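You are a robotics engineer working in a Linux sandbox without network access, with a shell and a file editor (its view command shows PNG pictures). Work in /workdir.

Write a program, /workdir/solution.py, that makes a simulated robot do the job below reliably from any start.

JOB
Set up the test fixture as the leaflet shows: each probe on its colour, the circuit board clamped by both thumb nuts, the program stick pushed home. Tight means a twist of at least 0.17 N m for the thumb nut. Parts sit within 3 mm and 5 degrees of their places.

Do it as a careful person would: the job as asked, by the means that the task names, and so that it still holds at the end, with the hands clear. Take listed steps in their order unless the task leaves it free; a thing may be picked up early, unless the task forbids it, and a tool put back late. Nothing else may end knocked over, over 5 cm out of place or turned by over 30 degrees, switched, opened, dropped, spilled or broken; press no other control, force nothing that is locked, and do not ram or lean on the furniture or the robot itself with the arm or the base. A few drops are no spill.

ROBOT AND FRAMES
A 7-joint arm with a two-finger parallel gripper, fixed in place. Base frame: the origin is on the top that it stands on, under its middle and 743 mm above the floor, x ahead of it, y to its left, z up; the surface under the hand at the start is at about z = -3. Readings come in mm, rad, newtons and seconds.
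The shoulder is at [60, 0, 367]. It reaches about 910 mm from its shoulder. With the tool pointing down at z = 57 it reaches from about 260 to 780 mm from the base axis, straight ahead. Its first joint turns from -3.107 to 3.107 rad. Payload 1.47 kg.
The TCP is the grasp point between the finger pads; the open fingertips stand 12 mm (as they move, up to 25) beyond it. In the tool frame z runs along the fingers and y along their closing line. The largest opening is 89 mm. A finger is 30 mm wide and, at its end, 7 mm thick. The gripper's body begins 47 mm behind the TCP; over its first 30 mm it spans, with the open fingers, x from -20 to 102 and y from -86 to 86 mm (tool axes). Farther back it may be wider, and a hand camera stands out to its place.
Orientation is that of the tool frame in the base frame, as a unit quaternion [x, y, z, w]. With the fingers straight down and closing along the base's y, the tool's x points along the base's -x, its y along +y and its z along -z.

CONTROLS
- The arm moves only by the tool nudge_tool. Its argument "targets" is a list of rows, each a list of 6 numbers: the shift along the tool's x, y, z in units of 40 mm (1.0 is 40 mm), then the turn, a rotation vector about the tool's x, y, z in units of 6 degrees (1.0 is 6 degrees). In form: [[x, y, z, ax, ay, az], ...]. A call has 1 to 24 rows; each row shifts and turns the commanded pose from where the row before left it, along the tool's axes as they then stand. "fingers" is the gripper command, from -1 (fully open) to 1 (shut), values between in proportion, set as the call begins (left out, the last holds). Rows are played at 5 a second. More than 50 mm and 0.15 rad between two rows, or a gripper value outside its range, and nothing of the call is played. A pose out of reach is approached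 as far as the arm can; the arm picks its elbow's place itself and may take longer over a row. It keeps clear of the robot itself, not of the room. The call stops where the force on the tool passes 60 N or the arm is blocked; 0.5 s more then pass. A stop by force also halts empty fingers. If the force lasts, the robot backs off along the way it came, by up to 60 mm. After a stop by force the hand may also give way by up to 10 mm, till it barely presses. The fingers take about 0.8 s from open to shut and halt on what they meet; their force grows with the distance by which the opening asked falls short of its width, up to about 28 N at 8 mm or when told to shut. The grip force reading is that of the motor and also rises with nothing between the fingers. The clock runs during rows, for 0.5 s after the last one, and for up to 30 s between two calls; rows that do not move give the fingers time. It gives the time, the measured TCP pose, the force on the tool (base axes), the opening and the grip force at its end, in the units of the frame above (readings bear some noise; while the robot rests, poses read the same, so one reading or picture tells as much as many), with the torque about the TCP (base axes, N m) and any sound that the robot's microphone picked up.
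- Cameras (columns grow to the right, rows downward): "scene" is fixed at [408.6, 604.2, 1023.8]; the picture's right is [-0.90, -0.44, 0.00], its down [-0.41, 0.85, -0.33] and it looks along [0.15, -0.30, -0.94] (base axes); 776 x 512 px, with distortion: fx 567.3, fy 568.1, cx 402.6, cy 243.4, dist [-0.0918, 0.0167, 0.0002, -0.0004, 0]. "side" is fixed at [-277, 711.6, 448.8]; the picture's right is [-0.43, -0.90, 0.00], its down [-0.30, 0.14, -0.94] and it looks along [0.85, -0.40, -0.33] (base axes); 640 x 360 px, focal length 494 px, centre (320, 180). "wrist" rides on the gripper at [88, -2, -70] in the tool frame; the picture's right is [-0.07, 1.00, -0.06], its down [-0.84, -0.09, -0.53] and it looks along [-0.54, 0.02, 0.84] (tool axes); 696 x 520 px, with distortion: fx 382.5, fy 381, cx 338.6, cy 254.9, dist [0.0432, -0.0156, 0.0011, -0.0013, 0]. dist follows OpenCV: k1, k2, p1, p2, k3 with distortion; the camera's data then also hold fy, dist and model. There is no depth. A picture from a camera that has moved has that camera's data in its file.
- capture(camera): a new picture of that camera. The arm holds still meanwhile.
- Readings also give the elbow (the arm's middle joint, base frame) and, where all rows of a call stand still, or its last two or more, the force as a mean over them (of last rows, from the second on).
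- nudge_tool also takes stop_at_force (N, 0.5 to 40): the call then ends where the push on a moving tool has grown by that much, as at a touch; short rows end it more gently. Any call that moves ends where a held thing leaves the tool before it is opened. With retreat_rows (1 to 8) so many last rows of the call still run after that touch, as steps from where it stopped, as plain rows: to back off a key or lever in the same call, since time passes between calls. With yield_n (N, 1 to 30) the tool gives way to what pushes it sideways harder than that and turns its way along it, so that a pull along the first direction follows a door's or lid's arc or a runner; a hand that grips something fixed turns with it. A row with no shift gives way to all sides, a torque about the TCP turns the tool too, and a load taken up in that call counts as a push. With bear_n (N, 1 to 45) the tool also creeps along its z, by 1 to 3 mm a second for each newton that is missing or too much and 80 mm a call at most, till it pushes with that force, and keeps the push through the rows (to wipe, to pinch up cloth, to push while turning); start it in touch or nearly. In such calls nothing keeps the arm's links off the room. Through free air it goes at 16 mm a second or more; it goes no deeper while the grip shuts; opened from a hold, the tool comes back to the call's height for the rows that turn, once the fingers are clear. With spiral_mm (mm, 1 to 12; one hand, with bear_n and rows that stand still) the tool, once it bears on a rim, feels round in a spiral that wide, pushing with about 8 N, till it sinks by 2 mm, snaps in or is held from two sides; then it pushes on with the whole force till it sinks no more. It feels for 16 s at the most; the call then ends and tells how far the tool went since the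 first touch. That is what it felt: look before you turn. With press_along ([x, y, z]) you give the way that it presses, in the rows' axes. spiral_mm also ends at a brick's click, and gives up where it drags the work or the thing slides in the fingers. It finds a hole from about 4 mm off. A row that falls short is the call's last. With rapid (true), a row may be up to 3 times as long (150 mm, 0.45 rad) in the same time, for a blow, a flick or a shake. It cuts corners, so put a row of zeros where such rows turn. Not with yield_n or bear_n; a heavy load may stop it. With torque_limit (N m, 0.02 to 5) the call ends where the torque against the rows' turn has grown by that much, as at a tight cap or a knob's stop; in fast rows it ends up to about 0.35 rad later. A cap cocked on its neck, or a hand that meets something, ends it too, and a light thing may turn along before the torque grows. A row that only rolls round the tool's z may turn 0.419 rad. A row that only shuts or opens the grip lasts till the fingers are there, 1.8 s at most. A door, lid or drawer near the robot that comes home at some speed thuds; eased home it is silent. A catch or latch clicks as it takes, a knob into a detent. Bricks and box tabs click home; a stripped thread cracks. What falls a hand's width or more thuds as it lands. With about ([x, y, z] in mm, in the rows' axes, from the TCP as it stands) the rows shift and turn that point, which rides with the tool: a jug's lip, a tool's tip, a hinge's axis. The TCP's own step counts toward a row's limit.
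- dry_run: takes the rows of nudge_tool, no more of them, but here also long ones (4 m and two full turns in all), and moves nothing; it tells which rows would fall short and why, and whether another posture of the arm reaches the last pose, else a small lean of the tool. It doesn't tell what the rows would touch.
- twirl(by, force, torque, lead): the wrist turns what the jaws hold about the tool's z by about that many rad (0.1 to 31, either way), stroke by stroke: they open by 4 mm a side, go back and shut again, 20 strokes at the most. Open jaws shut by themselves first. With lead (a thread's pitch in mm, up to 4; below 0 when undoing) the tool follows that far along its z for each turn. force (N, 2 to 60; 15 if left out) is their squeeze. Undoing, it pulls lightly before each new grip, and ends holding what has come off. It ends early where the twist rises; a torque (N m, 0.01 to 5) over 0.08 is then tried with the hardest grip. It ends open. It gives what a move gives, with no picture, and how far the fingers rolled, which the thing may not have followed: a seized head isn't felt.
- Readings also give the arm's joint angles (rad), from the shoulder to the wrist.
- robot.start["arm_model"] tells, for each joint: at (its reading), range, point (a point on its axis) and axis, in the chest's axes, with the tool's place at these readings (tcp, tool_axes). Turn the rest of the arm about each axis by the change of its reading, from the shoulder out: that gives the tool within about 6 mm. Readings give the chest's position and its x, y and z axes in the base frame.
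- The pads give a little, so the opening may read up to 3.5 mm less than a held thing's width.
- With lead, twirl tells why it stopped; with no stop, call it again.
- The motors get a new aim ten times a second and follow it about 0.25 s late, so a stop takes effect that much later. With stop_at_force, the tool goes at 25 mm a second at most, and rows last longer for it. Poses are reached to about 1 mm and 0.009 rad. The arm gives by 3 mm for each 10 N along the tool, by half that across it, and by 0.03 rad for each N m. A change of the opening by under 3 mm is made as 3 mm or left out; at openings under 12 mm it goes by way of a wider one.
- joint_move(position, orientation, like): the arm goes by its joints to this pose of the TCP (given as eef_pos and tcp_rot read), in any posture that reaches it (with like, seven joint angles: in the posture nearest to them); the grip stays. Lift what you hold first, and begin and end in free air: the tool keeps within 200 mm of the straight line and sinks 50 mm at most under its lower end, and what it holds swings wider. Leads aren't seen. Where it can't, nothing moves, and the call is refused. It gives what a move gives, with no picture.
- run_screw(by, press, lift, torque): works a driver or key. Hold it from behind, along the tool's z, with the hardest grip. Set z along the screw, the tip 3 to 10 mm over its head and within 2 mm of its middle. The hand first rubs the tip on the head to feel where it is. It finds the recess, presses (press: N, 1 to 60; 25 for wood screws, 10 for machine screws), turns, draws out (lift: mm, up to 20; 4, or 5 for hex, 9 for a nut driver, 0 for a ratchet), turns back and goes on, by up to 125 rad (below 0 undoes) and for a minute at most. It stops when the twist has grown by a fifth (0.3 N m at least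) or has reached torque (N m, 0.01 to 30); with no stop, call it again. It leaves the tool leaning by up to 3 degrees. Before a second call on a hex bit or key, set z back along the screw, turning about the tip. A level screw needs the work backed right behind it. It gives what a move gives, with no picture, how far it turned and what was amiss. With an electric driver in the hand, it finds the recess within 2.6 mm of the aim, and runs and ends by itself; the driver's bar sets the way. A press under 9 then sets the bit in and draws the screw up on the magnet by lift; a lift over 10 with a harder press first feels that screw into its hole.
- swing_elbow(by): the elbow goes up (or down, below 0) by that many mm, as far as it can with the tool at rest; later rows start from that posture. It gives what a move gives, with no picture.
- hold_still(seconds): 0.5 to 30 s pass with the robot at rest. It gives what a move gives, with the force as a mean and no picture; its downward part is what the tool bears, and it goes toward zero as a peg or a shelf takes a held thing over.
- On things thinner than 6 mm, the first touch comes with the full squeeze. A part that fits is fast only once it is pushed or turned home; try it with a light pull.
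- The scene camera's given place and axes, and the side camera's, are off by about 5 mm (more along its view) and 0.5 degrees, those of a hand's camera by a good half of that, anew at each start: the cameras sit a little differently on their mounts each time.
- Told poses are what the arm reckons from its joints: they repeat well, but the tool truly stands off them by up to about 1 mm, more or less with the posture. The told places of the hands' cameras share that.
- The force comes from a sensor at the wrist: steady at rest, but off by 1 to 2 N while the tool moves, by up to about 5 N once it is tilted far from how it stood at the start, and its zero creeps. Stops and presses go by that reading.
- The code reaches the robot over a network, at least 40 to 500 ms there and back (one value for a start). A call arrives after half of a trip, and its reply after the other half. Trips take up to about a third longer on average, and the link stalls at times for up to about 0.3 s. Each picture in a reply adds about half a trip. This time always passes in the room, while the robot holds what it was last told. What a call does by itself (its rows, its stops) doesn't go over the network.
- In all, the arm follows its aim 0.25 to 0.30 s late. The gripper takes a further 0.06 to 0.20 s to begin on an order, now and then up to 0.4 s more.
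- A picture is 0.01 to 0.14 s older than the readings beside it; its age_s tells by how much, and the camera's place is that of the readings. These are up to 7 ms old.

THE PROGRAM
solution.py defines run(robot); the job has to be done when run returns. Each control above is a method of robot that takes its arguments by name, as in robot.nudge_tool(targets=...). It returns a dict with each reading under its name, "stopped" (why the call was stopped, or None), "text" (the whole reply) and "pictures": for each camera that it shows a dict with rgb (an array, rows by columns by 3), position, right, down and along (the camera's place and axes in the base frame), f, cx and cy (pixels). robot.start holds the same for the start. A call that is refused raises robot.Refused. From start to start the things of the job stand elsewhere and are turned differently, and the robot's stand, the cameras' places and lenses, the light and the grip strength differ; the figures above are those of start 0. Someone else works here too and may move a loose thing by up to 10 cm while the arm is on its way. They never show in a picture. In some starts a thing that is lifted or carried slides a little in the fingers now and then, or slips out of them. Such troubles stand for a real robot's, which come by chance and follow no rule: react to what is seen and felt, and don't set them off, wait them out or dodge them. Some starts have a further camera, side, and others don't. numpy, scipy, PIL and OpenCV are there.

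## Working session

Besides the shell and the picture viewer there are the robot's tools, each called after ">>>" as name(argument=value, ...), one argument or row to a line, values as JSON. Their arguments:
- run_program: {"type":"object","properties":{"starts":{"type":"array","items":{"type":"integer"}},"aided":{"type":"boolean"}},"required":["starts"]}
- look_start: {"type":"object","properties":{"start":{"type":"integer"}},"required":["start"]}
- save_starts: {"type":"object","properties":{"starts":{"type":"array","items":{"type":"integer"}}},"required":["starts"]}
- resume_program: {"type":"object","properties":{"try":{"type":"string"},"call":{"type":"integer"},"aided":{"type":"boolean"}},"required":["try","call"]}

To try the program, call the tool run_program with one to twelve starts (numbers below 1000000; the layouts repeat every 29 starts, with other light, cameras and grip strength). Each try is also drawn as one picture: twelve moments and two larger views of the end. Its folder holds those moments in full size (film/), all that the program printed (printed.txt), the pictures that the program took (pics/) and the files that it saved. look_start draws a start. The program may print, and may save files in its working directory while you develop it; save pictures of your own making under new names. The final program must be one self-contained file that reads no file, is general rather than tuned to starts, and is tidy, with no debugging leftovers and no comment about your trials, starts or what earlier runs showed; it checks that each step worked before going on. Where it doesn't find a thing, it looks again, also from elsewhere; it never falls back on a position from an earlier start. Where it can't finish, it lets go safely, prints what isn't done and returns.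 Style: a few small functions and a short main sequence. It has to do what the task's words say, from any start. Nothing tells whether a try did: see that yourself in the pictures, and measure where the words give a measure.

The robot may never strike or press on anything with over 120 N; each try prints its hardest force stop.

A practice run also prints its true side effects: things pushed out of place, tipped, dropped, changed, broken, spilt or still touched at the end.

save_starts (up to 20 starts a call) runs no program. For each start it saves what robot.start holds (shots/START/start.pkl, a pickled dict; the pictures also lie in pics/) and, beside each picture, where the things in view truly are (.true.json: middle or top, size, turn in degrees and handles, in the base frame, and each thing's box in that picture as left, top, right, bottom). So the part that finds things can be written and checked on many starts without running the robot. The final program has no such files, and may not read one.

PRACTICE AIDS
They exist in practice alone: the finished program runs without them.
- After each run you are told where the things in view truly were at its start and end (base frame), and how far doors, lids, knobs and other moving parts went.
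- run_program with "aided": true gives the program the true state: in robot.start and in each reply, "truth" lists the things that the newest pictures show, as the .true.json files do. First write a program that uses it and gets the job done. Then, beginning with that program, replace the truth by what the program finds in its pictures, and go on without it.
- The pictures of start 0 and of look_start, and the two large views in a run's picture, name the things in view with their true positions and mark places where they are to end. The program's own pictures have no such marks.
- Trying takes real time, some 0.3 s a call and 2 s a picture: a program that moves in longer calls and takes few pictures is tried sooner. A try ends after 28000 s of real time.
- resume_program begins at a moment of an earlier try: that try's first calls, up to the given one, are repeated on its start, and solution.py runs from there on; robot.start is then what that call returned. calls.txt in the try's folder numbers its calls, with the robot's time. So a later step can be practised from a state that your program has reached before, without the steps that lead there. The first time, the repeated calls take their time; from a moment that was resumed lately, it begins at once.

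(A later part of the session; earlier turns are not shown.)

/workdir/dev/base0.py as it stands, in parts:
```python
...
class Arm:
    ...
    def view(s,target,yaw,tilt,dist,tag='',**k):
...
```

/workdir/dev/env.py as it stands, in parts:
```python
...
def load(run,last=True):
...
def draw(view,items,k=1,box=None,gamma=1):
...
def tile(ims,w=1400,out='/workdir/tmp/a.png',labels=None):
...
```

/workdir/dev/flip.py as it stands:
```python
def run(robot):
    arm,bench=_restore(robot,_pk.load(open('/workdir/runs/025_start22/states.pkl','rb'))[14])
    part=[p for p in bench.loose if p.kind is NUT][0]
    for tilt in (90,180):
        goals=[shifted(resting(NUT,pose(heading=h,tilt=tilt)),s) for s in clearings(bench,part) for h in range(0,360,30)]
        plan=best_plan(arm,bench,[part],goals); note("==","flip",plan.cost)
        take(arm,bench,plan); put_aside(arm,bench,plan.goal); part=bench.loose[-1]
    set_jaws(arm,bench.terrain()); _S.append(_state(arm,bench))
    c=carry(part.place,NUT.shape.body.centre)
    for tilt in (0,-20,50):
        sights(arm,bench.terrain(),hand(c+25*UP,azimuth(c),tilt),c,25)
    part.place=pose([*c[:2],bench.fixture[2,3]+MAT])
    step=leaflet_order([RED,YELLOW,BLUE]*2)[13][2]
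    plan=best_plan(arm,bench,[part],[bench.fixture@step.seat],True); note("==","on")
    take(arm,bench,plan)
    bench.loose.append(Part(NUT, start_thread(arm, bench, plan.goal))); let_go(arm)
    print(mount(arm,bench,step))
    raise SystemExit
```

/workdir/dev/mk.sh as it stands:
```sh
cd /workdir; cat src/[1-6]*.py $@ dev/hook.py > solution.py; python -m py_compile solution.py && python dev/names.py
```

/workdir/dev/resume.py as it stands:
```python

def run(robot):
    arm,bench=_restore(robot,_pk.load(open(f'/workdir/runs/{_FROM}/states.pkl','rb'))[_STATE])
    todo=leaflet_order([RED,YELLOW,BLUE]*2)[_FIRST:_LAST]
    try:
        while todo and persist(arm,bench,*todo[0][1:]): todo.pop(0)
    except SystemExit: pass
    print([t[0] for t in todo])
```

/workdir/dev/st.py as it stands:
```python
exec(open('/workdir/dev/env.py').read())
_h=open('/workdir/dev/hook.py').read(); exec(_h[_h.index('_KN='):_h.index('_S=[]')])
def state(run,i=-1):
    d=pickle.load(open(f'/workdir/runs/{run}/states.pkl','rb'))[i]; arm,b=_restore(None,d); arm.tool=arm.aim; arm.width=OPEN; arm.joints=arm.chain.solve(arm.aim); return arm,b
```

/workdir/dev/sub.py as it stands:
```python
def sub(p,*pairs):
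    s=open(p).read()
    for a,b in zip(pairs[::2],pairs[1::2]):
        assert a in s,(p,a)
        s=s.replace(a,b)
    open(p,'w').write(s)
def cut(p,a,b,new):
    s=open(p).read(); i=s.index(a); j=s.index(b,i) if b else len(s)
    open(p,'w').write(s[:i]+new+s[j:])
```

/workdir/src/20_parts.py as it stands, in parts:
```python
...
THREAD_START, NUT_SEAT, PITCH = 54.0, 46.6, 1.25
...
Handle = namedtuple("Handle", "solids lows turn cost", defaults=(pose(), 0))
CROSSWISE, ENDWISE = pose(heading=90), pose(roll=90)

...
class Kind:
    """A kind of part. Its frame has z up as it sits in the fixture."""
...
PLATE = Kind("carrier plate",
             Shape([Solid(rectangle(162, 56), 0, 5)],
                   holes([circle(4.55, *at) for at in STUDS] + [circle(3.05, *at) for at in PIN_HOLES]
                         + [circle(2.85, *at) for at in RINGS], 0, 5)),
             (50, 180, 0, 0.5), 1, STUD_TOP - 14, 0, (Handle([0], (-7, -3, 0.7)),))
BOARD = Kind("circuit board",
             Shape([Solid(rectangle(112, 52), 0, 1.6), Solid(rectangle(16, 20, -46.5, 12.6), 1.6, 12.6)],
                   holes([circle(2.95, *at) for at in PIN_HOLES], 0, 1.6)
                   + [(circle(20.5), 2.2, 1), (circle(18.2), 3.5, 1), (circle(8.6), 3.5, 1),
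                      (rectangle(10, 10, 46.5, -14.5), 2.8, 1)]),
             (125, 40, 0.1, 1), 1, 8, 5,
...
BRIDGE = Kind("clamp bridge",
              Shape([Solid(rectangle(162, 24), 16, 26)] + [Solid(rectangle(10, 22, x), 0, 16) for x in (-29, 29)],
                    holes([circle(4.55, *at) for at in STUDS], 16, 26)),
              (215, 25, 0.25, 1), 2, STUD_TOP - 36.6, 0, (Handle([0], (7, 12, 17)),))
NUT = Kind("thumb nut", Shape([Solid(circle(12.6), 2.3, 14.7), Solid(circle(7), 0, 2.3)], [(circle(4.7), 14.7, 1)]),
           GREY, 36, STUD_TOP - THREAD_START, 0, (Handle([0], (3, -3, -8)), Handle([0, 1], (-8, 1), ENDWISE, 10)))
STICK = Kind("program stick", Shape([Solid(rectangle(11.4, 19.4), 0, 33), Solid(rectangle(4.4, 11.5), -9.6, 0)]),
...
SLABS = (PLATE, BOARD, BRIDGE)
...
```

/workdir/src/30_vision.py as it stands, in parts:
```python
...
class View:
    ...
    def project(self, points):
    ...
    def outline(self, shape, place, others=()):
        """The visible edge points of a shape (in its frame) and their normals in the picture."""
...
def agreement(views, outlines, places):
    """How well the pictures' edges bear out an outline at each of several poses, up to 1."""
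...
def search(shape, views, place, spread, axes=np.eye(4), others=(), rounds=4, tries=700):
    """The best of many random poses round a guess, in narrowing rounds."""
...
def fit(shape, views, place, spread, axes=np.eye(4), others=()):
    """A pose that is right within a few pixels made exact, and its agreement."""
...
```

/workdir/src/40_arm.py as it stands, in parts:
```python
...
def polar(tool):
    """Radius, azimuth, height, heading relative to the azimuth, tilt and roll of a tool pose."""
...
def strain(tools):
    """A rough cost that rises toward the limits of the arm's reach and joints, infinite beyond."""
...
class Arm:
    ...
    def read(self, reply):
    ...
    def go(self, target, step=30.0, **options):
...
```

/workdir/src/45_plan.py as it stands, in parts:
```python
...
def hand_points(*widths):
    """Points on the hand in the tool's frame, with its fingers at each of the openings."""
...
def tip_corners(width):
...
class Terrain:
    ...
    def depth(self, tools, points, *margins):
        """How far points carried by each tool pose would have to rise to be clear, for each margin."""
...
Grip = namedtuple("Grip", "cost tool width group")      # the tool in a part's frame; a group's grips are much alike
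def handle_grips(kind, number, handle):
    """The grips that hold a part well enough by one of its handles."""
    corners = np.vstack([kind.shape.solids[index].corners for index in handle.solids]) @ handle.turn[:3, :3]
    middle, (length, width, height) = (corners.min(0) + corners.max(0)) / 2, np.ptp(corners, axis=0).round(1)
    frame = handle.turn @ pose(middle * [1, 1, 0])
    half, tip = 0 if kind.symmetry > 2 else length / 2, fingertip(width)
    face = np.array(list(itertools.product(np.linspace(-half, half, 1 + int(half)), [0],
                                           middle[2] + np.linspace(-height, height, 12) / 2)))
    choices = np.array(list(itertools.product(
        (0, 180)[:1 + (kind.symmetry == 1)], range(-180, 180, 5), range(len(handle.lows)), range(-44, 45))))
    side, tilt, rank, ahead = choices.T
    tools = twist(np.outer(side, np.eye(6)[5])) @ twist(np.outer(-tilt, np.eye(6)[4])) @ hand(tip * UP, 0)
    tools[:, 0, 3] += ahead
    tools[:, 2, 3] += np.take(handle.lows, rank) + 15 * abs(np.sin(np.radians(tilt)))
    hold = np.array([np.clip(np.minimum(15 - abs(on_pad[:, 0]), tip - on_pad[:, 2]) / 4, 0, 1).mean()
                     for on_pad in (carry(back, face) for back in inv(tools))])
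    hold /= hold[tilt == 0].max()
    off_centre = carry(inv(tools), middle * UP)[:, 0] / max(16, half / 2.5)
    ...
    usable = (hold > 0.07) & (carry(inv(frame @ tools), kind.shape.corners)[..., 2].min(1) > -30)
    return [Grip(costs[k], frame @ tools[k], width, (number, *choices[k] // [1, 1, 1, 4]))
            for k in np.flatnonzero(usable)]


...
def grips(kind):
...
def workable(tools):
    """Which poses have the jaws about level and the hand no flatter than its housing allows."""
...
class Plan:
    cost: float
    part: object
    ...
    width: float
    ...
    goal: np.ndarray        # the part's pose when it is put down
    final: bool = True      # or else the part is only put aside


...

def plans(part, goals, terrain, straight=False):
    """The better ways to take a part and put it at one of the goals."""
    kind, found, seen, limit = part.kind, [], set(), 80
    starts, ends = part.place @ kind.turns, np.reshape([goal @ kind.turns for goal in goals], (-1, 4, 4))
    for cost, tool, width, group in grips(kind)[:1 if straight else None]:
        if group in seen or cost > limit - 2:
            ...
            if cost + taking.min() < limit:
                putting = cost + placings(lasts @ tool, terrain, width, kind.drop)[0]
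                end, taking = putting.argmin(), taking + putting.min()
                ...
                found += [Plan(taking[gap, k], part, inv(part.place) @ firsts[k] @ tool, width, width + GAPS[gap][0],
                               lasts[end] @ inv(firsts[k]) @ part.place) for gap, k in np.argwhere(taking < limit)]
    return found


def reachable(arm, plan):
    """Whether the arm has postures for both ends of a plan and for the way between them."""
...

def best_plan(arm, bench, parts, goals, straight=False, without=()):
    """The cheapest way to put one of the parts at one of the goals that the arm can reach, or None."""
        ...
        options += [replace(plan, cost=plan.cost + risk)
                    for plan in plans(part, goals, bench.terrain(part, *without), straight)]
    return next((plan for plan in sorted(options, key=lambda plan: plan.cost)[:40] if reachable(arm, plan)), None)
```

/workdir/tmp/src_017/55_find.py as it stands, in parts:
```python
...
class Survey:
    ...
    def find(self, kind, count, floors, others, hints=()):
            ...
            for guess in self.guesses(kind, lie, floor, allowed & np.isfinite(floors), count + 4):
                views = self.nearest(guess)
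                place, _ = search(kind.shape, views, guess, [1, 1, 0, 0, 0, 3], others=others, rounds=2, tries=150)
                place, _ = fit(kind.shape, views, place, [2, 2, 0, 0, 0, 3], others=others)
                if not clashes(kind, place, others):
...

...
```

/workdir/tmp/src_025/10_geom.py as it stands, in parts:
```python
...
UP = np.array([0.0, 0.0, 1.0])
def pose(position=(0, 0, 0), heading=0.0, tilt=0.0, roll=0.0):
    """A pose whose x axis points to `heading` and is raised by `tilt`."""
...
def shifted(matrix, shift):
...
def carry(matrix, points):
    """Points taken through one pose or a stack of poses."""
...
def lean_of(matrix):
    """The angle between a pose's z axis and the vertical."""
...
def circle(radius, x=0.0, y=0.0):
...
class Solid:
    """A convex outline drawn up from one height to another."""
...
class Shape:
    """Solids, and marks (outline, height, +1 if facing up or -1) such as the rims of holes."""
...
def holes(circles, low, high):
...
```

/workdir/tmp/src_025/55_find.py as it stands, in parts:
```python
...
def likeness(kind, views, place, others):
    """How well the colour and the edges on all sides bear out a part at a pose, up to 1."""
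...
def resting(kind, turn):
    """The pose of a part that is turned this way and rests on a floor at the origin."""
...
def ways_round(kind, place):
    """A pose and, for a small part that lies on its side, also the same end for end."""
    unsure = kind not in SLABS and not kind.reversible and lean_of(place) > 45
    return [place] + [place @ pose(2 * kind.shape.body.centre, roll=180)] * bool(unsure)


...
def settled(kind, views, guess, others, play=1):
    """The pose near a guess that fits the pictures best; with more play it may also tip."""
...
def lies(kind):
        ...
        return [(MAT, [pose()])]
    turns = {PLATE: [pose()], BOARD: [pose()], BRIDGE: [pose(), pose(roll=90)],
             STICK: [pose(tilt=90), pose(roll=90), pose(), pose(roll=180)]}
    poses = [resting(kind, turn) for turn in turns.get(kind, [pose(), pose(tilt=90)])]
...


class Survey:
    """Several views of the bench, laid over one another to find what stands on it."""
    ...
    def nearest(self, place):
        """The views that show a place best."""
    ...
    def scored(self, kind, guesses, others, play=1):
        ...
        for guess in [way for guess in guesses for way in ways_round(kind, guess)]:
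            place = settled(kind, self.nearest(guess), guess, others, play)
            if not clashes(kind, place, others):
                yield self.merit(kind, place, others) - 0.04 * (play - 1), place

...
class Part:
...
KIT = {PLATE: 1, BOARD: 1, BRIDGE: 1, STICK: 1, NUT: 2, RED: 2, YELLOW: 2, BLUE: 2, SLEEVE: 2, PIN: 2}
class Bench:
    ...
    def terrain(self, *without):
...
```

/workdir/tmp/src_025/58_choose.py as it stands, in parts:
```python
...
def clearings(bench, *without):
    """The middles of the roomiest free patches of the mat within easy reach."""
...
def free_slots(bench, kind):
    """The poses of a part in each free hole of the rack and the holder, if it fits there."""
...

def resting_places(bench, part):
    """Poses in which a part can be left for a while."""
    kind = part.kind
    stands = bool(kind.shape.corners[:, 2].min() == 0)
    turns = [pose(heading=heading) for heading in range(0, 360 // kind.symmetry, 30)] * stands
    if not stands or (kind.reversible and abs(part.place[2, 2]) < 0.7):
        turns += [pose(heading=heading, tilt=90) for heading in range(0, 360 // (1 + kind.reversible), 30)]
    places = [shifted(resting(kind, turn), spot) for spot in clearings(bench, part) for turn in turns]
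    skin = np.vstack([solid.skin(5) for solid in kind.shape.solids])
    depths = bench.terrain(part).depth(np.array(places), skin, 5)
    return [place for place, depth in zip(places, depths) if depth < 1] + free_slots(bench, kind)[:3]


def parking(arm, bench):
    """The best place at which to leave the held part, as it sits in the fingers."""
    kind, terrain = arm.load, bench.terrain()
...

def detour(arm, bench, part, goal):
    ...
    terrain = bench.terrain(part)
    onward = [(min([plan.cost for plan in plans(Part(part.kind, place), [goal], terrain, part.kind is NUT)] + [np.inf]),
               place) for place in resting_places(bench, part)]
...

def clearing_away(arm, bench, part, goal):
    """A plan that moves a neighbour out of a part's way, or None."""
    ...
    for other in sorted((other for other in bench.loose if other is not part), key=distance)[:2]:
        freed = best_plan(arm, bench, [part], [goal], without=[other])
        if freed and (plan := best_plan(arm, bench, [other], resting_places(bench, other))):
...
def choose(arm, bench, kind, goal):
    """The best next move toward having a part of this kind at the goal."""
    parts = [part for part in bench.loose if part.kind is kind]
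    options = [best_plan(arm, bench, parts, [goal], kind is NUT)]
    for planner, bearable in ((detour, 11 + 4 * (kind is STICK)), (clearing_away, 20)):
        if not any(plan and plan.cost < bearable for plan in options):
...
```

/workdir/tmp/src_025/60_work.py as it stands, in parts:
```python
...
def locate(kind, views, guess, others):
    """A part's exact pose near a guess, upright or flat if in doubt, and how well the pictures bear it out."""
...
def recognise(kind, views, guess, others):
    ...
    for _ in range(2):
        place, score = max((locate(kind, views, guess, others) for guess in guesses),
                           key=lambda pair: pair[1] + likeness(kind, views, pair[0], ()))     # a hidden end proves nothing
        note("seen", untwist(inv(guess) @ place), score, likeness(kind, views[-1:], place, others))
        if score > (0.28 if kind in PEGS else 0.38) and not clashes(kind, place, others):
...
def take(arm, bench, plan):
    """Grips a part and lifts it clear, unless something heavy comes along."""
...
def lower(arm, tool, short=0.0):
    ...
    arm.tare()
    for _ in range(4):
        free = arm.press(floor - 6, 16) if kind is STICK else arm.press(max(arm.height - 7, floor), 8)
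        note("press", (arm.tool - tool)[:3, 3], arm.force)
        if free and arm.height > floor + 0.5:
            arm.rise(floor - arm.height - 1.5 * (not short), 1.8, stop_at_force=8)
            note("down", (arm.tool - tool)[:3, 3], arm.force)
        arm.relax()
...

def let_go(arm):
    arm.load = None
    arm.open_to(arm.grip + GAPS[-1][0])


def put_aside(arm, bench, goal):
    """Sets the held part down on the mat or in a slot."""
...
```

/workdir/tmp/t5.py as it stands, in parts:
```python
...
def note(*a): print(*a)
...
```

```bash
cd /workdir && cat > tmp/t8.py <<'E'
exec(open('/workdir/dev/st.py').read())
arm,bench=state('025_start22',14)
part=[p for p in bench.loose if p.kind is NUT][0]
G=grips(NUT); import collections
print(collections.Counter((g.group[0],int(abs(g.group[2]))//30*30) for g in G))
for tilt in (90,180):
    goals=[shifted(resting(NUT,pose(heading=h,tilt=tilt)),s) for s in clearings(bench,part) for h in range(0,360,30)]
    P=plans(part,goals,bench.terrain(part)); print(len(P))
    for p in sorted(P,key=lambda p:p.cost)[:3]: print(p.cost,polar(p.part.place@p.grip),polar(p.goal@p.grip),reachable(arm,p))
    plan=best_plan(arm,bench,[part],goals); part.place=plan.goal
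E
python tmp/t8.py
```

```text
Counter({(0, 90): 1538, (0, 60): 1400, (1, 120): 1078, (0, 30): 1062, (0, 120): 1062, (1, 90): 1038, (0, 0): 991, (1, 60): 914, (1, 150): 750, (1, 30): 648, (1, 0): 644, (0, 150): 364, (1, 180): 56})
10
7.384606969414035 [ 497.99   44.27   37.6  -112.97   70.      0.  ] [526.77  34.58  40.98  -4.58 -20.    -0.  ] True
7.813219300548848 [ 495.28   44.37   37.6  -103.07   70.     -0.  ] [526.77  34.58  40.98  -4.58 -20.    -0.  ] True
8.218356306875926 [492.45  44.41  37.6  -93.12  70.     0.  ] [526.77  34.58  40.98  -4.58 -20.    -0.  ] True
0Traceback (most recent call last):
  File "/workdir/tmp/t8.py", line 10, in <module>
    plan=best_plan(arm,bench,[part],goals); part.place=plan.goal
                                                       ^^^^^^^^^
AttributeError: 'NoneType' object has no attribute 'goal'
```

```bash
cd /workdir && cat >> tmp/t8.py <<'E'
E
sed -i 's/    plan=best_plan(arm,bench,\[part\],goals); part.place=plan.goal/    if tilt==90: plan=best_plan(arm,bench,[part],goals); part.place=plan.goal/' tmp/t8.py; cat >> tmp/t8.py <<'E'
t=bench.terrain(part); kind=NUT
starts, ends = part.place @ kind.turns, np.reshape([goal @ kind.turns for goal in goals], (-1, 4, 4))
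print(part.place,goals[0]); n=0; seen=set()
for cost,tool,width,group in G:
    f,l=(p[workable(p@tool)] for p in (starts,ends))
    if len(f) and len(l) and group[:4] not in seen:
        seen.add(group[:4]); n+=1
        if n<25: print(round(cost,1),[int(x) for x in group],t.depth(f@tool,tip_corners(width),-2).min(),t.depth(f@tool,hand_points(width,width+7),-2).min(),t.depth(l@tool,hand_points(width,width+7),-2).min(),strain(f@tool).min())
E
python tmp/t8.py | tail -32
```

```text
0
[[  0.47   0.17   0.87 471.52]
 [ -0.81  -0.3    0.5  286.19]
 [  0.34  -0.94   0.    24.59]
 [  0.     0.     0.     1.  ]] [[ -1.    -0.    -0.   348.96]
 [  0.     1.    -0.   284.49]
 [  0.     0.    -1.    26.69]
 [  0.     0.     0.     1.  ]]
4.2 [0, 0, -105, 0, -9] 25.28228421114433 25.28228421114433 27.533386707305908 4.362671039407309
4.4 [0, 0, -110, 0, -6] 16.530301536915218 16.530301536915218 17.400322914123535 4.306805462497357
4.6 [0, 0, -115, 0, -5] 10.739274738107966 10.739274738107966 15.489234426176381 4.247579933484732
4.8 [0, 0, -120, 0, -4] 7.899999348040307 7.899999348040307 14.280761301517487 4.185305212894602
5.0 [0, 0, -125, 0, -3] 6.003646829207025 8.2326576113701 12.874562059968412 4.120457068010585
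5.2 [0, 0, -105, 1, -3] 2.2822850456093526 2.2822850456093526 21.533386707305908 4.348132834037113
5.2 [0, 0, -130, 0, -2] 4.041814146014428 16.141855537891402 11.2813336004225 4.053704358377759
5.4 [0, 0, -110, 1, -2] -0.4696979862476276 -0.4696979862476276 11.400322914123535 4.290827924961244
5.4 [0, 0, -135, 0, -2] 4.00660101278994 28.568425238132477 9.513202614628995 3.8556871889853106
5.4 [0, 0, 135, 0, 1] 4.0066010127899325 4.0066010127899325 15.981836676597595 0.052507276088971315
5.6 [0, 0, -115, 1, -2] -0.2607252618920377 -0.2607252618920377 9.489234426176381 4.230006620942088
5.6 [0, 0, 140, 0, 1] 4.890666996380446 4.890666996380446 7.583628354045118 0.06389043316087115
5.8 [0, 0, -120, 1, -2] 0.899999348040307 0.899999348040307 8.280761778354645 4.165978174946131
5.9 [0, 0, 145, 0, 1] 6.687280928224027 10.41300031542778 5.507293381769728 0.0767235529963143
6.0 [0, 0, -125, 1, -2] 3.0036468292070246 3.0036468292070246 6.874561583131253 4.099223736365023
6.2 [0, 0, 150, 0, 2] 9.390380442142487 16.58451208472252 3.2999993241984384 0.2642757674777946
6.2 [0, 0, -105, 2, -2] -2.717714835181358 -2.717714835181358 16.533386707305908 4.335736217152141
6.3 [0, 0, -130, 1, -2] 5.04181417581675 13.217164188623443 5.281333600422499 4.030426759713245
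6.5 [0, 0, -110, 2, -2] -1.4696979862476276 -1.4696979862476276 6.400323390960693 4.277189405953577
6.6 [0, 0, -135, 1, -3] 7.006601042592262 28.949692547321334 3.513202733838284 3.8327805032016693
6.6 [0, 0, 135, 1, 2] 7.006601042592255 7.006601042592255 9.981836795806885 0.05413786526800721
6.7 [0, 0, 155, 0, 2] 10.994616964018178 25.83451557159424 0.9785485246527514 0.7996007881029499
6.7 [0, 0, -115, 2, -2] 0.7392747381079623 0.7392747381079623 4.489233949339223 4.214989149512701
7.0 [0, 0, -120, 2, -2] 2.899999348040307 2.899999348040307 3.2807617783546448 4.14944296560664
```

```bash
cd /workdir && python - <<'E'
exec(open('dev/sub.py').read())
sub('src/20_parts.py',' 0, (Handle([0], (3, -3, -8)), Handle([0, 1], (-8, 1), ENDWISE, 10))',' 0,\n           (Handle([0], (3, -3)), Handle([0], (-12, -18), OVER, 1), Handle([0, 1], (-8, 1), ENDWISE, 10))',
'CROSSWISE, ENDWISE = pose(heading=90), pose(roll=90)','CROSSWISE, ENDWISE, OVER = pose(heading=90), pose(roll=90), pose(roll=180)')
E
python tmp/t8.py | sed -n 2,9p; sh dev/mk.sh dev/flip.py
```

```text
10
7.384606969414035 [ 497.99   44.27   37.6  -112.97   70.      0.  ] [526.77  34.58  40.98  -4.58 -20.    -0.  ] True
7.813219300548848 [ 495.28   44.37   37.6  -103.07   70.     -0.  ] [526.77  34.58  40.98  -4.58 -20.    -0.  ] True
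8.218356306875926 [492.45  44.41  37.6  -93.12  70.     0.  ] [526.77  34.58  40.98  -4.58 -20.    -0.  ] True
1
13.43324392625218 [490.68  34.92  41.98 175.08 -20.     0.  ] [ 417.88   46.25   37.3  -136.25   70.     -0.  ] True
[[  0.47   0.17   0.87 471.52]
 [ -0.81  -0.3    0.5  286.19]
unused []
unused methods []
```

>>> resume_program(
  try="025_start22",
  call=671,
  aided=true,
)

```text
start 22: the program crashed; ended at 900 s after 39 calls; force stops 0; side effects: none; picture: runs/032_start22/film.png
truly, at the start (base frame, mm): red probe middle [688.0, 324.0, 29.0], turned 163.0 degrees; yellow probe middle [734.0, 325.0, 29.0], turned -74.0 degrees; blue probe middle [782.0, 254.0, 29.0], turned 35.0 degrees; blue probe middle [734.0, 275.0, 29.0], turned -40.0 degrees; red probe middle [642.0, 273.0, 29.0], turned -145.0 degrees; yellow probe middle [642.0, 323.0, 29.0], turned -74.0 degrees; locating pin middle [693.0, 250.0, 31.0], turned 54.0 degrees; locating pin middle [780.0, 325.0, 33.0], turned -172.0 degrees; spacer sleeve middle [434.0, 40.0, 8.0], turned -16.0 degrees; spacer sleeve middle [305.0, 193.0, 19.0], turned 111.0 degrees; carrier plate middle [714.0, 136.0, 26.0], turned -158.0 degrees; circuit board middle [261.0, 114.0, 30.0], turned 168.0 degrees; clamp bridge middle [354.0, 264.0, 25.0], turned -93.0 degrees; thumb nut middle [423.0, 332.0, 19.0], turned 167.0 degrees; thumb nut middle [276.0, 334.0, 19.0], turned 22.0 degrees; program stick middle [241.0, 302.0, 36.0], turned -174.0 degrees
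truly, at the end (base frame, mm): locating pin middle [526.0, 167.0, 43.0], turned 14.0 degrees; spacer sleeve middle [411.0, 147.0, 43.0], turned 25.0 degrees; carrier plate middle [478.0, 147.0, 52.0], turned -179.0 degrees; circuit board middle [478.0, 147.0, 61.0], turned -179.0 degrees; clamp bridge middle [479.0, 148.0, 69.0], turned -179.0 degrees; thumb nut middle [481.0, 286.0, 24.0], turned -59.0 degrees; thumb nut middle [276.0, 334.0, 19.0], turned 22.0 degrees; program stick middle [241.0, 302.0, 36.0], turned -174.0 degrees; test fixture pallet middle [477.0, 210.0, 13.0], turned -179.0 degrees; fixture base middle [478.0, 161.0, 53.0], turned -179.0 degrees; test fixture leaflet middle [417.0, -108.0, 132.0], turned -175.0 degrees
real 136 cpu 26 MB 460
Traceback (most recent call last):
  File "solution.py", line 1887, in run
    try: _run(Tap())
         ~~~~^^^^^^^
  File "solution.py", line 1856, in run
    take(arm,bench,plan); put_aside(arm,bench,plan.goal); part=bench.loose[-1]
    ~~~~^^^^^^^^^^^^^^^^
  File "solution.py", line 1525, in take
    look_closer(arm, bench, plan)
    ~~~~~~~~~~~^^^^^^^^^^^^^^^^^^
  File "solution.py", line 1520, in look_closer
    raise Setback(f"the {kind.name} lies otherwise than planned for")
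<run_path>.Setback: the thumb nut lies otherwise than planned for
```

```bash
cd /workdir && tail -1 runs/032_start22/log.txt | cut -c1-300; python - <<'E'
exec(open('dev/sub.py').read())
sub('dev/flip.py','''        plan=best_plan(arm,bench,[part],goals); note("==","flip",plan.cost)
        take(arm,bench,plan); put_aside(arm,bench,plan.goal); part=bench.loose[-1]
''','''        for _ in range(4):
            try:
                plan=best_plan(arm,bench,[part],goals); note("==","flip",plan.cost)
                take(arm,bench,plan); put_aside(arm,bench,plan.goal); part=bench.loose[-1]; break
            except Setback as e: print(e)
''')
E
sh dev/mk.sh dev/flip.py
```

```text
[3] == flip 13.43 | seen (3.8 1.3 17.9 -179.4 0 -2.4) 0.50 0.51
unused []
unused methods []
```

>>> resume_program(
  try="025_start22",
  call=671,
  aided=true,
)

```text
start 22: the program crashed; ended at 996 s after 96 calls; force stops 0; side effects: none; picture: runs/033_start22/film.png
truly, at the start (base frame, mm): red probe middle [688.0, 324.0, 29.0], turned 163.0 degrees; yellow probe middle [734.0, 325.0, 29.0], turned -74.0 degrees; blue probe middle [782.0, 254.0, 29.0], turned 35.0 degrees; blue probe middle [734.0, 275.0, 29.0], turned -40.0 degrees; red probe middle [642.0, 273.0, 29.0], turned -145.0 degrees; yellow probe middle [642.0, 323.0, 29.0], turned -74.0 degrees; locating pin middle [693.0, 250.0, 31.0], turned 54.0 degrees; locating pin middle [780.0, 325.0, 33.0], turned -172.0 degrees; spacer sleeve middle [434.0, 40.0, 8.0], turned -16.0 degrees; spacer sleeve middle [305.0, 193.0, 19.0], turned 111.0 degrees; carrier plate middle [714.0, 136.0, 26.0], turned -158.0 degrees; circuit board middle [261.0, 114.0, 30.0], turned 168.0 degrees; clamp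 bridge middle [354.0, 264.0, 25.0], turned -93.0 degrees; thumb nut middle [423.0, 332.0, 19.0], turned 167.0 degrees; thumb nut middle [276.0, 334.0, 19.0], turned 22.0 degrees; program stick middle [241.0, 302.0, 36.0], turned -174.0 degrees
truly, at the end (base frame, mm): red probe middle [478.0, 163.0, 39.0], turned 153.0 degrees; blue probe middle [506.0, 163.0, 39.0], turned 34.0 degrees; locating pin middle [526.0, 167.0, 43.0], turned 14.0 degrees; spacer sleeve middle [411.0, 147.0, 43.0], turned 25.0 degrees; carrier plate middle [478.0, 147.0, 52.0], turned -179.0 degrees; circuit board middle [478.0, 147.0, 61.0], turned -179.0 degrees; clamp bridge middle [479.0, 148.0, 69.0], turned -179.0 degrees; thumb nut middle [480.0, 287.0, 24.0], turned -59.0 degrees; thumb nut middle [276.0, 334.0, 19.0], turned 22.0 degrees; program stick middle [241.0, 302.0, 36.0], turned -174.0 degrees; test fixture pallet middle [477.0, 210.0, 13.0], turned -179.0 degrees; fixture base middle [478.0, 161.0, 53.0], turned -179.0 degrees; test fixture leaflet middle [417.0, -108.0, 132.0], turned -175.0 degrees
the thumb nut lies otherwise than planned for
the thumb nut lies otherwise than planned for
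the thumb nut lies otherwise than planned for
the thumb nut lies otherwise than planned for
real 248 cpu 74 MB 473
Traceback (most recent call last):
  File "solution.py", line 1890, in run
    try: _run(Tap())
         ~~~~^^^^^^^
  File "solution.py", line 1867, in run
    take(arm,bench,plan)
    ~~~~^^^^^^^^^^^^^^^^
  File "solution.py", line 1525, in take
    look_closer(arm, bench, plan)
    ~~~~~~~~~~~^^^^^^^^^^^^^^^^^^
  File "solution.py", line 1515, in look_closer
    raise Lost(f"the {kind.name} is not where it was seen")
<run_path>.Lost: the thumb nut is not where it was seen
```

```bash
cd /workdir && cut -c1-200 runs/033_start22/log.txt; python - <<'E'
exec(open('/workdir/dev/st.py').read())
V=load('033_start22'); ims=[]
for i in [0,1,3,4,5,6,11,12,13,14,15,16]:
    v=V[i]; c=[t['centre'] for t in v.log['pic']['truth'] if 'thumb nut' in t['name']][0]
    ims.append(draw(v,[(Shape([Solid(circle(.01),0,.01)]),pose(c))],2.3,50,0.6))
tile(ims)
E
```

```text
[0] == flip 7.38 | seen (-0.1 -0.2 -0.3 0 0 0) 0.63 0.63 | deeper (-0.1 0 -0.1) | grip 25.90 (-0.3 -0.1 0.6) | weight -0.16 | hold (0 -0.1 -0.1) (-0.1 0 0) 0.56 (0.2 -0.2 0.1) (2.3 0.7 -0.3) 0.55
[3] == flip 13.43 | seen (3.8 0.4 17 -178.9 0 -4.6) 0.50 0.53
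[5] == flip 8.75 | seen (-1.1 -0.9 16.8 179 0 4.2) 0.54 0.50
[7] == flip 15.53 | seen (-0.2 -0.6 17.5 -179.5 0 -2.2) 0.49 0.51
[9] == flip 9.19 | seen (-0.1 0 17.4 178.5 -7.8 1.8) 0.52 0.51
[17] == on | seen (-1.2 -1.3 0.9 0 0 0) 0.19 0.15 | seen (5 5.2 8.7 18.3 -14.5 10.3) 0.23 0.18Traceback (most recent call last):
  File "<stdin>", line 5, in <module>
  File "<string>", line 26, in draw
  File "/workdir/src/30_vision.py", line 96, in outline
    points, tangents = shape.edges(carry(inv(place), self.eye[:3, 3]))
                       ~~~~~~~~~~~^^^^^^^^^^^^^^^^^^^^^^^^^^^^^^^^^^^^
  File "/workdir/src/10_geom.py", line 156, in edges
    points, tangents = (np.vstack(side) for side in zip(*pieces))
    ^^^^^^^^^^^^^^^^
  File "/workdir/src/10_geom.py", line 156, in <genexpr>
    points, tangents = (np.vstack(side) for side in zip(*pieces))
                        ~~~~~~~~~^^^^^^
    return _nx.concatenate(arrs, 0, dtype=dtype, casting=casting)
           ~~~~~~~~~~~~~~~^^^^^^^^^^^^^^^^^^^^^^^^^^^^^^^^^^^^^^^
ValueError: all the input array dimensions except for the concatenation axis must match exactly, but along dimension 1, the array at index 0 has size 3 and the array at index 1 has size 0
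```

View /workdir/tmp/a.png

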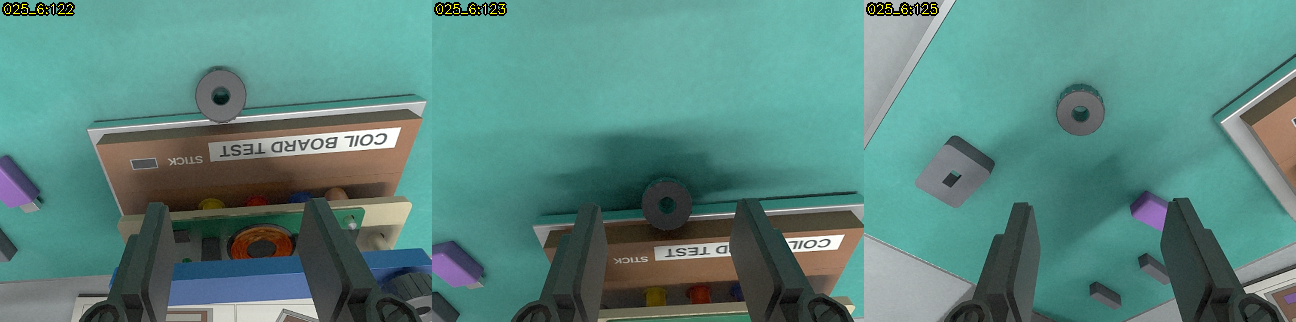

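```bash
cd /workdir && cat > dev/crop.py <<'E'
exec(open('/workdir/dev/st.py').read())
# crop.py name k half gamma RUN:i,j ...
name,k,half,g=sys.argv[1],float(sys.argv[2]),int(sys.argv[3]),float(sys.argv[4]); ims=[];lab=[]
for a in sys.argv[5:]:
    r,idx=a.split(':'); V=load(r.replace('_','_start'))
    for i in map(int,idx.split(',')):
        v=V[i]; cs=[np.array(t['centre']) for t in v.log['pic']['truth'] if name in t['name']]
        if not cs: continue
        c=min(cs,key=lambda c:norm(c-v.tool[:3,3])); x,y=v.project(c); x=int(np.clip(x-half,0,696-2*half)); y=int(np.clip(y-half,0,520-2*half))
        ims.append(draw(v,[],k,(x,y,x+2*half,y+2*half),g)); lab.append(f'{r}:{i}')
tile(ims,labels=lab)
E
python dev/crop.py "thumb nut" 2.1 55 0.6 033_22:0,1,3,4,5,6,11,12,13,14,15,16
```

```text
(no output)
```

View /workdir/tmp/a.png

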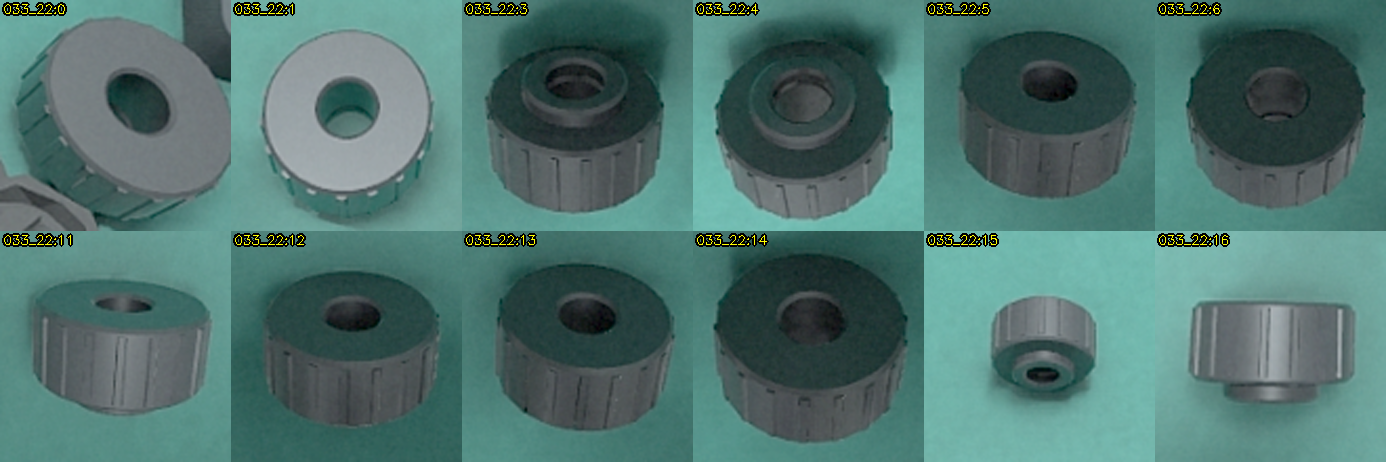

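```bash
cd /workdir && cat > tmp/t10.py <<'E'
exec(open('/workdir/dev/st.py').read())
V=load('033_start22')
c=np.array([t['centre'] for t in V[16].log['pic']['truth'] if 'thumb nut' in t['name']][0])
vs=[V[i] for i in (3,4,5,11,15,16,7,8)]
best=max(((likeness(NUT,vs,g,[]),g) for h in range(0,360,10) for g in [search(NUT.shape,vs,shifted(pose(heading=h,tilt=90),c-carry(pose(heading=h,tilt=90),7.35*UP)),[1,1,1,0,0,4],rounds=3,tries=150)[0]]),key=lambda p:p[0])[1]
def shape(r,h,hr): return Shape([Solid(circle(12.6), 2.3, 14.7), Solid(circle(r), 2.3-h, 2.3)], [(circle(4.7), 14.7, 1),(circle(hr),2.3-h,-1)])
def ev(sh,vs,p):
    o=[v.outline(sh,p) for v in vs]; return (agreement(vs,o,p[None])[0]-.12)*sum(len(x[0]) for x in o)
best=fit(NUT.shape,vs,best,[1,1,1,2,2,2])[0]
best=max(ways_round(NUT,best),key=lambda p:ev(NUT.shape,vs,p))
for r in (6.4,6.7,7,7.3,7.6): print(r,[round(ev(shape(r,h,4.5),vs,best)) for h in (1.8,2.1,2.3,2.6,2.9,3.2)])
print([round(ev(shape(7,2.5,hr),vs,best)) for hr in (3.8,4.1,4.4,4.7,5)])
sh=shape(7,2.3,4.4)
for i in (3,5,7,9,11,13,15):
    print(i,[round(ev(sh,V[i:i+2],p),1) for p in ways_round(NUT,best)])
E
python tmp/t10.py
```

```text
6.4 [316, 316, 312, 308, 306, 304]
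6.7 [325, 330, 331, 330, 326, 317]
7 [328, 337, 343, 346, 340, 328]
7.3 [335, 344, 351, 353, 349, 337]
7.6 [356, 364, 369, 368, 363, 352]
[331, 335, 338, 347, 347]
3 [np.float64(91.1), np.float64(65.0)]
5 [np.float64(74.2), np.float64(50.9)]
7 [np.float64(90.6), np.float64(62.9)]
9 [np.float64(71.1), np.float64(49.8)]
11 [np.float64(66.2), np.float64(46.8)]
13 [np.float64(70.0), np.float64(46.3)]
15 [np.float64(79.5), np.float64(52.9)]
```

```bash
cd /workdir && sed -i 's/for r in (6.4,6.7,7,7.3,7.6)/for r in (7.6,7.8,8,8.2,8.4)/; s/shape(7,2.5,hr)/shape(7.8,2.5,hr)/; s/(3.8,4.1,4.4,4.7,5)/(4.4,4.7,5,5.3)/' tmp/t10.py; python tmp/t10.py | head -6; python - <<'E'
exec(open('dev/sub.py').read())
sub('src/20_parts.py','''NUT = Kind("thumb nut", Shape([Solid(circle(12.6), 2.3, 14.7), Solid(circle(7), 0, 2.3)], [(circle(4.7), 14.7, 1)]),''',
'''NUT = Kind("thumb nut",
           Shape([Solid(circle(12.6), 2.3, 14.7), Solid(circle(7.7), 0, 2.3)], holes([circle(4.7)], 0, 14.7)),''',
'STUD_TOP - 36.6, 0, (Handle([0], (7, 12, 17)),))','STUD_TOP - 36.6, 0,\n              (Handle([0], (7, 12, 17)), Handle([1], (-13, -9), OVER @ CROSSWISE, 10)))')
sub('src/45_plan.py','''    return [Grip(costs[k], frame @ tools[k], width, (number, *choices[k] // [1, 1, 1, 4]))
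            for k in np.flatnonzero(usable)]''','''    points = carry(inv(frame), kind.shape.points)
    beside = points[abs(abs(points[:, 1]) - width / 2 - 13) < 12]      # where the part itself may be in a finger's way
    return [Grip(costs[k], frame @ tools[k], width, (number, *choices[k] // [1, 1, 1, 4]))
            for k in np.flatnonzero(usable) if (abs(carry(inv(tools[k]), beside)[:, ::2]) > [16, tip + 1]).any(1).all()]''')
sub('src/55_find.py','''    """A pose and, for a small part that lies on its side, also the same end for end."""
    unsure = kind not in SLABS and not kind.reversible and lean_of(place) > 45
    return [place] + [place @ pose(2 * kind.shape.body.centre, roll=180)] * bool(unsure)
''','''    """A pose and, for a small part that could be mistaken so, also the same end for end."""
    unsure = kind is NUT or kind not in SLABS and not kind.reversible and lean_of(place) > 45
    return [place] + [place @ pose(2 * kind.shape.body.centre, roll=180)] * bool(unsure)


def right_way_round(kind, views, place, others):
    """A pose, turned end for end if clearly more edges bear that out."""
    def evidence(way):
        outlines = [view.outline(kind.shape, way, others) for view in views]
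        return (agreement(views, outlines, way[None])[0] - 0.15) * sum(len(points) for points, _ in outlines)

    return max(ways_round(kind, place), key=lambda way: evidence(way) + 4 * (way is place))
''',
'BRIDGE: [pose(), pose(roll=90)],','BRIDGE: [pose(), pose(roll=90), OVER],',
'pose(), pose(roll=180)]}','pose(), OVER]}',
'''            place = settled(kind, self.nearest(guess), guess, others, play)
''','''            views = self.nearest(guess)
            place = right_way_round(kind, views, settled(kind, views, guess, others, play), others)
''')
sub('src/60_work.py','''        place, score = max((locate(kind, views, guess, others) for guess in guesses),
                           key=lambda pair: pair[1] + likeness(kind, views, pair[0], ()))     # a hidden end proves nothing
''','''        place, score = max((locate(kind, views, way, others) for way in guesses), key=lambda pair: pair[1])
        place = right_way_round(kind, views, max(ways_round(kind, place), key=lambda way: way[:, 2] @ guess[:, 2]), others)
''')
cut('src/58_choose.py','def resting_places(','def parking(','''def resting_places(bench, part):
    """Poses in which a part can be left for a while."""
    kind, upright = part.kind, lean_of(part.place @ part.kind.turns).min() < 45
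    stands = bool(kind.shape.corners[:, 2].min() == 0)
    turns = [pose(heading=heading) for heading in range(0, 360 // kind.symmetry, 30)] * stands
    if not stands or not upright and kind not in (PLATE, BOARD):
        side = pose(roll=90) if kind is BRIDGE else pose(tilt=90)
        turns += [pose(heading=heading) @ side for heading in range(0, 360 // (1 + kind.reversible), 30)]
    places = [shifted(resting(kind, turn), spot) for spot in clearings(bench, part) for turn in turns]
    skin = np.vstack([solid.skin(5) for solid in kind.shape.solids])
    depths = bench.terrain(part).depth(np.array(places), skin, 5)
    return [place for place, depth in zip(places, depths) if depth < 1] + free_slots(bench, kind)[:3]


''')
sub('src/58_choose.py','''def clearing_away(''','''def turning_over(arm, bench, part, _):
    """A plan that lays a part on its side if it is upside down, or None."""
    places = [place for place in resting_places(bench, part) if 45 < lean_of(place) < 135 < lean_of(part.place)]
    plan = best_plan(arm, bench, [part], places) if places else None
    return plan and replace(plan, cost=plan.cost + 30, final=False)


def clearing_away(''',
'(clearing_away, 20)):','(clearing_away, 20), (turning_over, 50)):')
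E
cat > tmp/t11.py <<'E'
exec(open('/workdir/dev/st.py').read())
import os
def ev(kind,views,way):
    o=[v.outline(kind.shape,way) for v in views]; return (agreement(views,o,way[None])[0]-.15)*sum(len(x[0]) for x in o)
for r in sorted(glob.glob('/workdir/runs/01[6-9]_*')+glob.glob('/workdir/runs/02[125]_*')):
    if not os.path.exists(r+'/states.pkl'): continue
    r=r.split('/')[-1]
    try: V=load(r); arm,b=state(r,0)
    except Exception: continue
    out=[]; sv=Survey(b.chart,[V[i] for i in range(20) if 'overlook' in V.L[i]['tag']],[])
    for p in b.loose:
        if p.kind is NUT:
            vs=sv.nearest(p.place); e=[ev(NUT,vs,w) for w in ways_round(NUT,p.place)]; out.append('s%d'%(e[0]-e[1]))
            for i in range(len(V)-1):
                if 'look_closer' in V.L[i]['tag'] and 'look_closer' in V.L[i+1]['tag'] and norm((V.L[i+1]['pic']['position']-p.place[:3,3])[:2])<110 and norm((V[i+1].tool-p.place)[:2,3])<5:
                    vs=V[i:i+2]; q,s=locate(NUT,vs,p.place,[]); e=[ev(NUT,vs,w) for w in ways_round(NUT,q)]; out.append('c%d(%.2f)'%(e[0]-e[1],s)); break
    print(r,*out,flush=True)
E
python tmp/t11.py
```

```text
7.6 [356, 364, 369, 368, 363, 352]
7.8 [362, 369, 371, 366, 359, 349]
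8 [360, 367, 368, 359, 350, 340]
8.2 [350, 355, 355, 347, 336, 327]
8.4 [334, 339, 338, 332, 322, 312]
[362, 370, 370, 365]
016_start0 s25 s16
016_start4 s29 s16
016_start7 s46 s8
016_start9 s34 s19
017_start22 s22 s19
017_start26 s53 s22
017_start33 s34 c27(0.52) s19 c33(0.49)
017_start8 s29 c30(0.56) s18 c26(0.57)
018_start1 s40 c27(0.55) s17 c28(0.49)
018_start22 s17 c25(0.53) s22 c32(0.53)
018_start26 s53 c34(0.54) s20 c34(0.46)
018_start8 s30 c28(0.56) s18 c28(0.57)
019_start1 s42 c26(0.58) s14 c29(0.50)
019_start10 s41 c29(0.56) s40 c27(0.56)
019_start2 s41 c33(0.60) s11 c32(0.54)
019_start6 s41 c32(0.56) s29 c32(0.55)
021_start11 s26 c29(0.58) s27 c33(0.56)
021_start12 s54 c38(0.55) s20 c32(0.55)
021_start13 s40 c30(0.57) s39 c35(0.58)
021_start14 s27 c28(0.53) s24 c28(0.50)
021_start15 s29 c32(0.57) s34 c33(0.59)
021_start16 s31 c27(0.54) s44 c30(0.57)
022_start17 s43 c32(0.57) s37 c32(0.56)
022_start18 s23 c32(0.57) s40 c34(0.58)
022_start23 s43 c27(0.53) s19 c30(0.49)
022_start25 s50 c31(0.56) s19 c29(0.45)
022_start27 s31 c31(0.52) s48 c34(0.52)
022_start28 s19 c30(0.59) s28 c33(0.57)
025_start19 s34 c31(0.57) s24 c32(0.52)
025_start21 s33 s35
025_start22 s35 c32(0.55) s23 c28(0.53)
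025_start26 s50 c21(0.29) s28 c33(0.47)
025_start27 s43 c32(0.53) s28 c30(0.52)
025_start49 s23 c27(0.53) s12 c28(0.52)
025_start6 s30 c31(0.56) s40 c32(0.59)
025_start8 s31 c30(0.57) s31 c28(0.56)
```

```bash
cd /workdir && python - <<'E'
exec(open('dev/sub.py').read())
sub('src/45_plan.py','''def plans(part, goals, terrain, straight=False):
    """The better ways to take a part and put it at one of the goals."""
    kind, found, seen, limit = part.kind, [], set(), 80
''','''def plans(part, goals, terrain, final):
    """The better ways to take a part and put it at one of the goals."""
    kind, found, seen, limit = part.kind, [], set(), 80
    drop = 20 if kind is BRIDGE and not final else kind.drop        # held by a foot, it cannot be set right down
''','grips(kind)[:1 if straight else None]:','grips(kind)[:1 if final and kind is NUT else None]:',
'terrain, width, kind.drop)[0]','terrain, width, drop)[0]',
'''lasts[end] @ inv(firsts[k]) @ part.place) for gap, k in np.argwhere(taking < limit)]''','''lasts[end] @ inv(firsts[k]) @ part.place, final)
                          for gap, k in np.argwhere(taking < limit)]''',
'    final: bool = True      # or','    final: bool             # or',
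'goals, straight=False, without=()','goals, final=False, without=()','*without), straight)]','*without), final)]')
sub('src/58_choose.py','terrain, part.kind is NUT)]','terrain, True)]',', final=False)',')','[goal], without=[other])','[goal], True, [other])','[goal], kind is NUT)]','[goal], True)]')
sub('src/60_work.py','''    let_go(arm)
    bench.loose.append(Part(kind, goal))
''','''    let_go(arm)
    bench.loose.append(Part(kind, goal))
    if kind is BRIDGE:      # the fingers may be under its bar
        arm.go(shifted(arm.aim @ pose(-22 * UP), UP), 4, stop_at_force=6)
''')
E
cat > tmp/t8.py <<'E'
exec(open('/workdir/dev/st.py').read())
for k in KIT:
    t=time.time(); G=grips(k); import collections; print(k.name,dict(collections.Counter(g.group[0] for g in G)),round(time.time()-t,1),end='; ')
for kind,i,seat in ((BRIDGE,13,pose(20.6*UP)),(NUT,14,pose([-68,0,NUT_SEAT]))):
  for turn in (pose(roll=90),pose(heading=90,roll=90),pose(heading=200,roll=90),OVER):
    arm,bench=state('025_start22',i)
    bench.loose=[p for p in bench.loose if p.kind is not NUT or p is [q for q in bench.loose if q.kind is NUT][0]]
    part=[p for p in bench.loose if p.kind is kind][0]
    part.place=shifted(resting(kind,turn),next(clearings(bench,part))); print('\n',kind.name)
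    for _ in range(4):
        t=time.time()
        try: p=choose(arm,bench,kind,bench.fixture@seat)
        except Lost as e: print(e); break
        print(round(p.cost,1),p.final,p.width,polar(p.part.place@p.grip)[2:5].round(),polar(p.goal@p.grip)[2:5].round(),lean_of(p.goal).round(),round(time.time()-t))
        p.part.place=p.goal
        if p.final: break
E
python tmp/t8.py
```

```text
carrier plate {0: 15154} 1.2; circuit board {0: 8736, 1: 1562, 2: 1026} 0.9; clamp bridge {0: 8545, 1: 3146} 0.9; program stick {0: 13454, 1: 14264, 2: 7784} 1.8; thumb nut {0: 4348, 1: 4389, 2: 5128} 0.9; red probe {0: 8649, 1: 1897} 0.6; yellow probe {0: 8649, 1: 1897} 0.6; blue probe {0: 8649, 1: 1897} 0.7; spacer sleeve {0: 8598, 1: 4484} 0.8; locating pin {0: 8649, 2: 1119, 1: 1897} 0.8; 
 clamp bridge
41.1 False 10.0 [  53. -134.  -25.] [  18. -135.   65.] 0.0 6
0.2 True 24.0 [ 44. -45.  -0.] [ 89. -19.  -0.] 0.0 0

 clamp bridge
40.0 False 10.0 [ 53. -50. -25.] [  18. -135.   65.] 0.0 6
0.2 True 24.0 [ 44. -45.  -0.] [ 89. -19.  -0.] 0.0 0

 clamp bridge
40.2 False 10.0 [ 53.  65. -25.] [  18. -135.   65.] 0.0 6
0.2 True 24.0 [ 44. -45.  -0.] [ 89. -19.  -0.] 0.0 0

 clamp bridge
47.7 False 10.0 [  50. -134.   60.] [ 43. -45. -30.] 90.0 6
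40.4 False 10.0 [ 53. 139. -25.] [  18. -135.   65.] 0.0 7
0.2 True 24.0 [ 44. -45.  -0.] [ 89. -19.  -0.] 0.0 0

 thumb nut
10.1 False 25.2 [  42. -134.  -20.] [  38. -127.   70.] 0.0 2
0.3 True 25.2 [40.  5. -0.] [111.  34.  -0.] 0.0 0

 thumb nut
9.7 False 25.2 [ 42. -44. -20.] [  38. -127.   70.] 0.0 2
0.3 True 25.2 [40.  5. -0.] [111.  34.  -0.] 0.0 0

 thumb nut
9.8 False 25.2 [ 42.  62. -20.] [  38. -127.   70.] 0.0 2
0.3 True 25.2 [40.  5. -0.] [111.  34.  -0.] 0.0 0

 thumb nut
38.7 False 25.2 [  37. -127.   70.] [ 41.  -5. -20.] 90.0 5
13.7 False 25.2 [ 42. 175. -20.] [  38. -127.   70.] 0.0 2
0.3 True 25.2 [40.  5. -0.] [111.  34.  -0.] 0.0 0
```

```bash
cd /workdir && cat > tmp/cfg.py <<'E'
_FROM,_STATE,_FIRST,_LAST='025_start21',13,12,13
_SEED,_DROPS,_SPAN,_LOOKS=0,{},(0,1),3
E
sh dev/mk.sh tmp/cfg.py dev/resume.py dev/drop.py
```

```text
unused []
unused methods []
```

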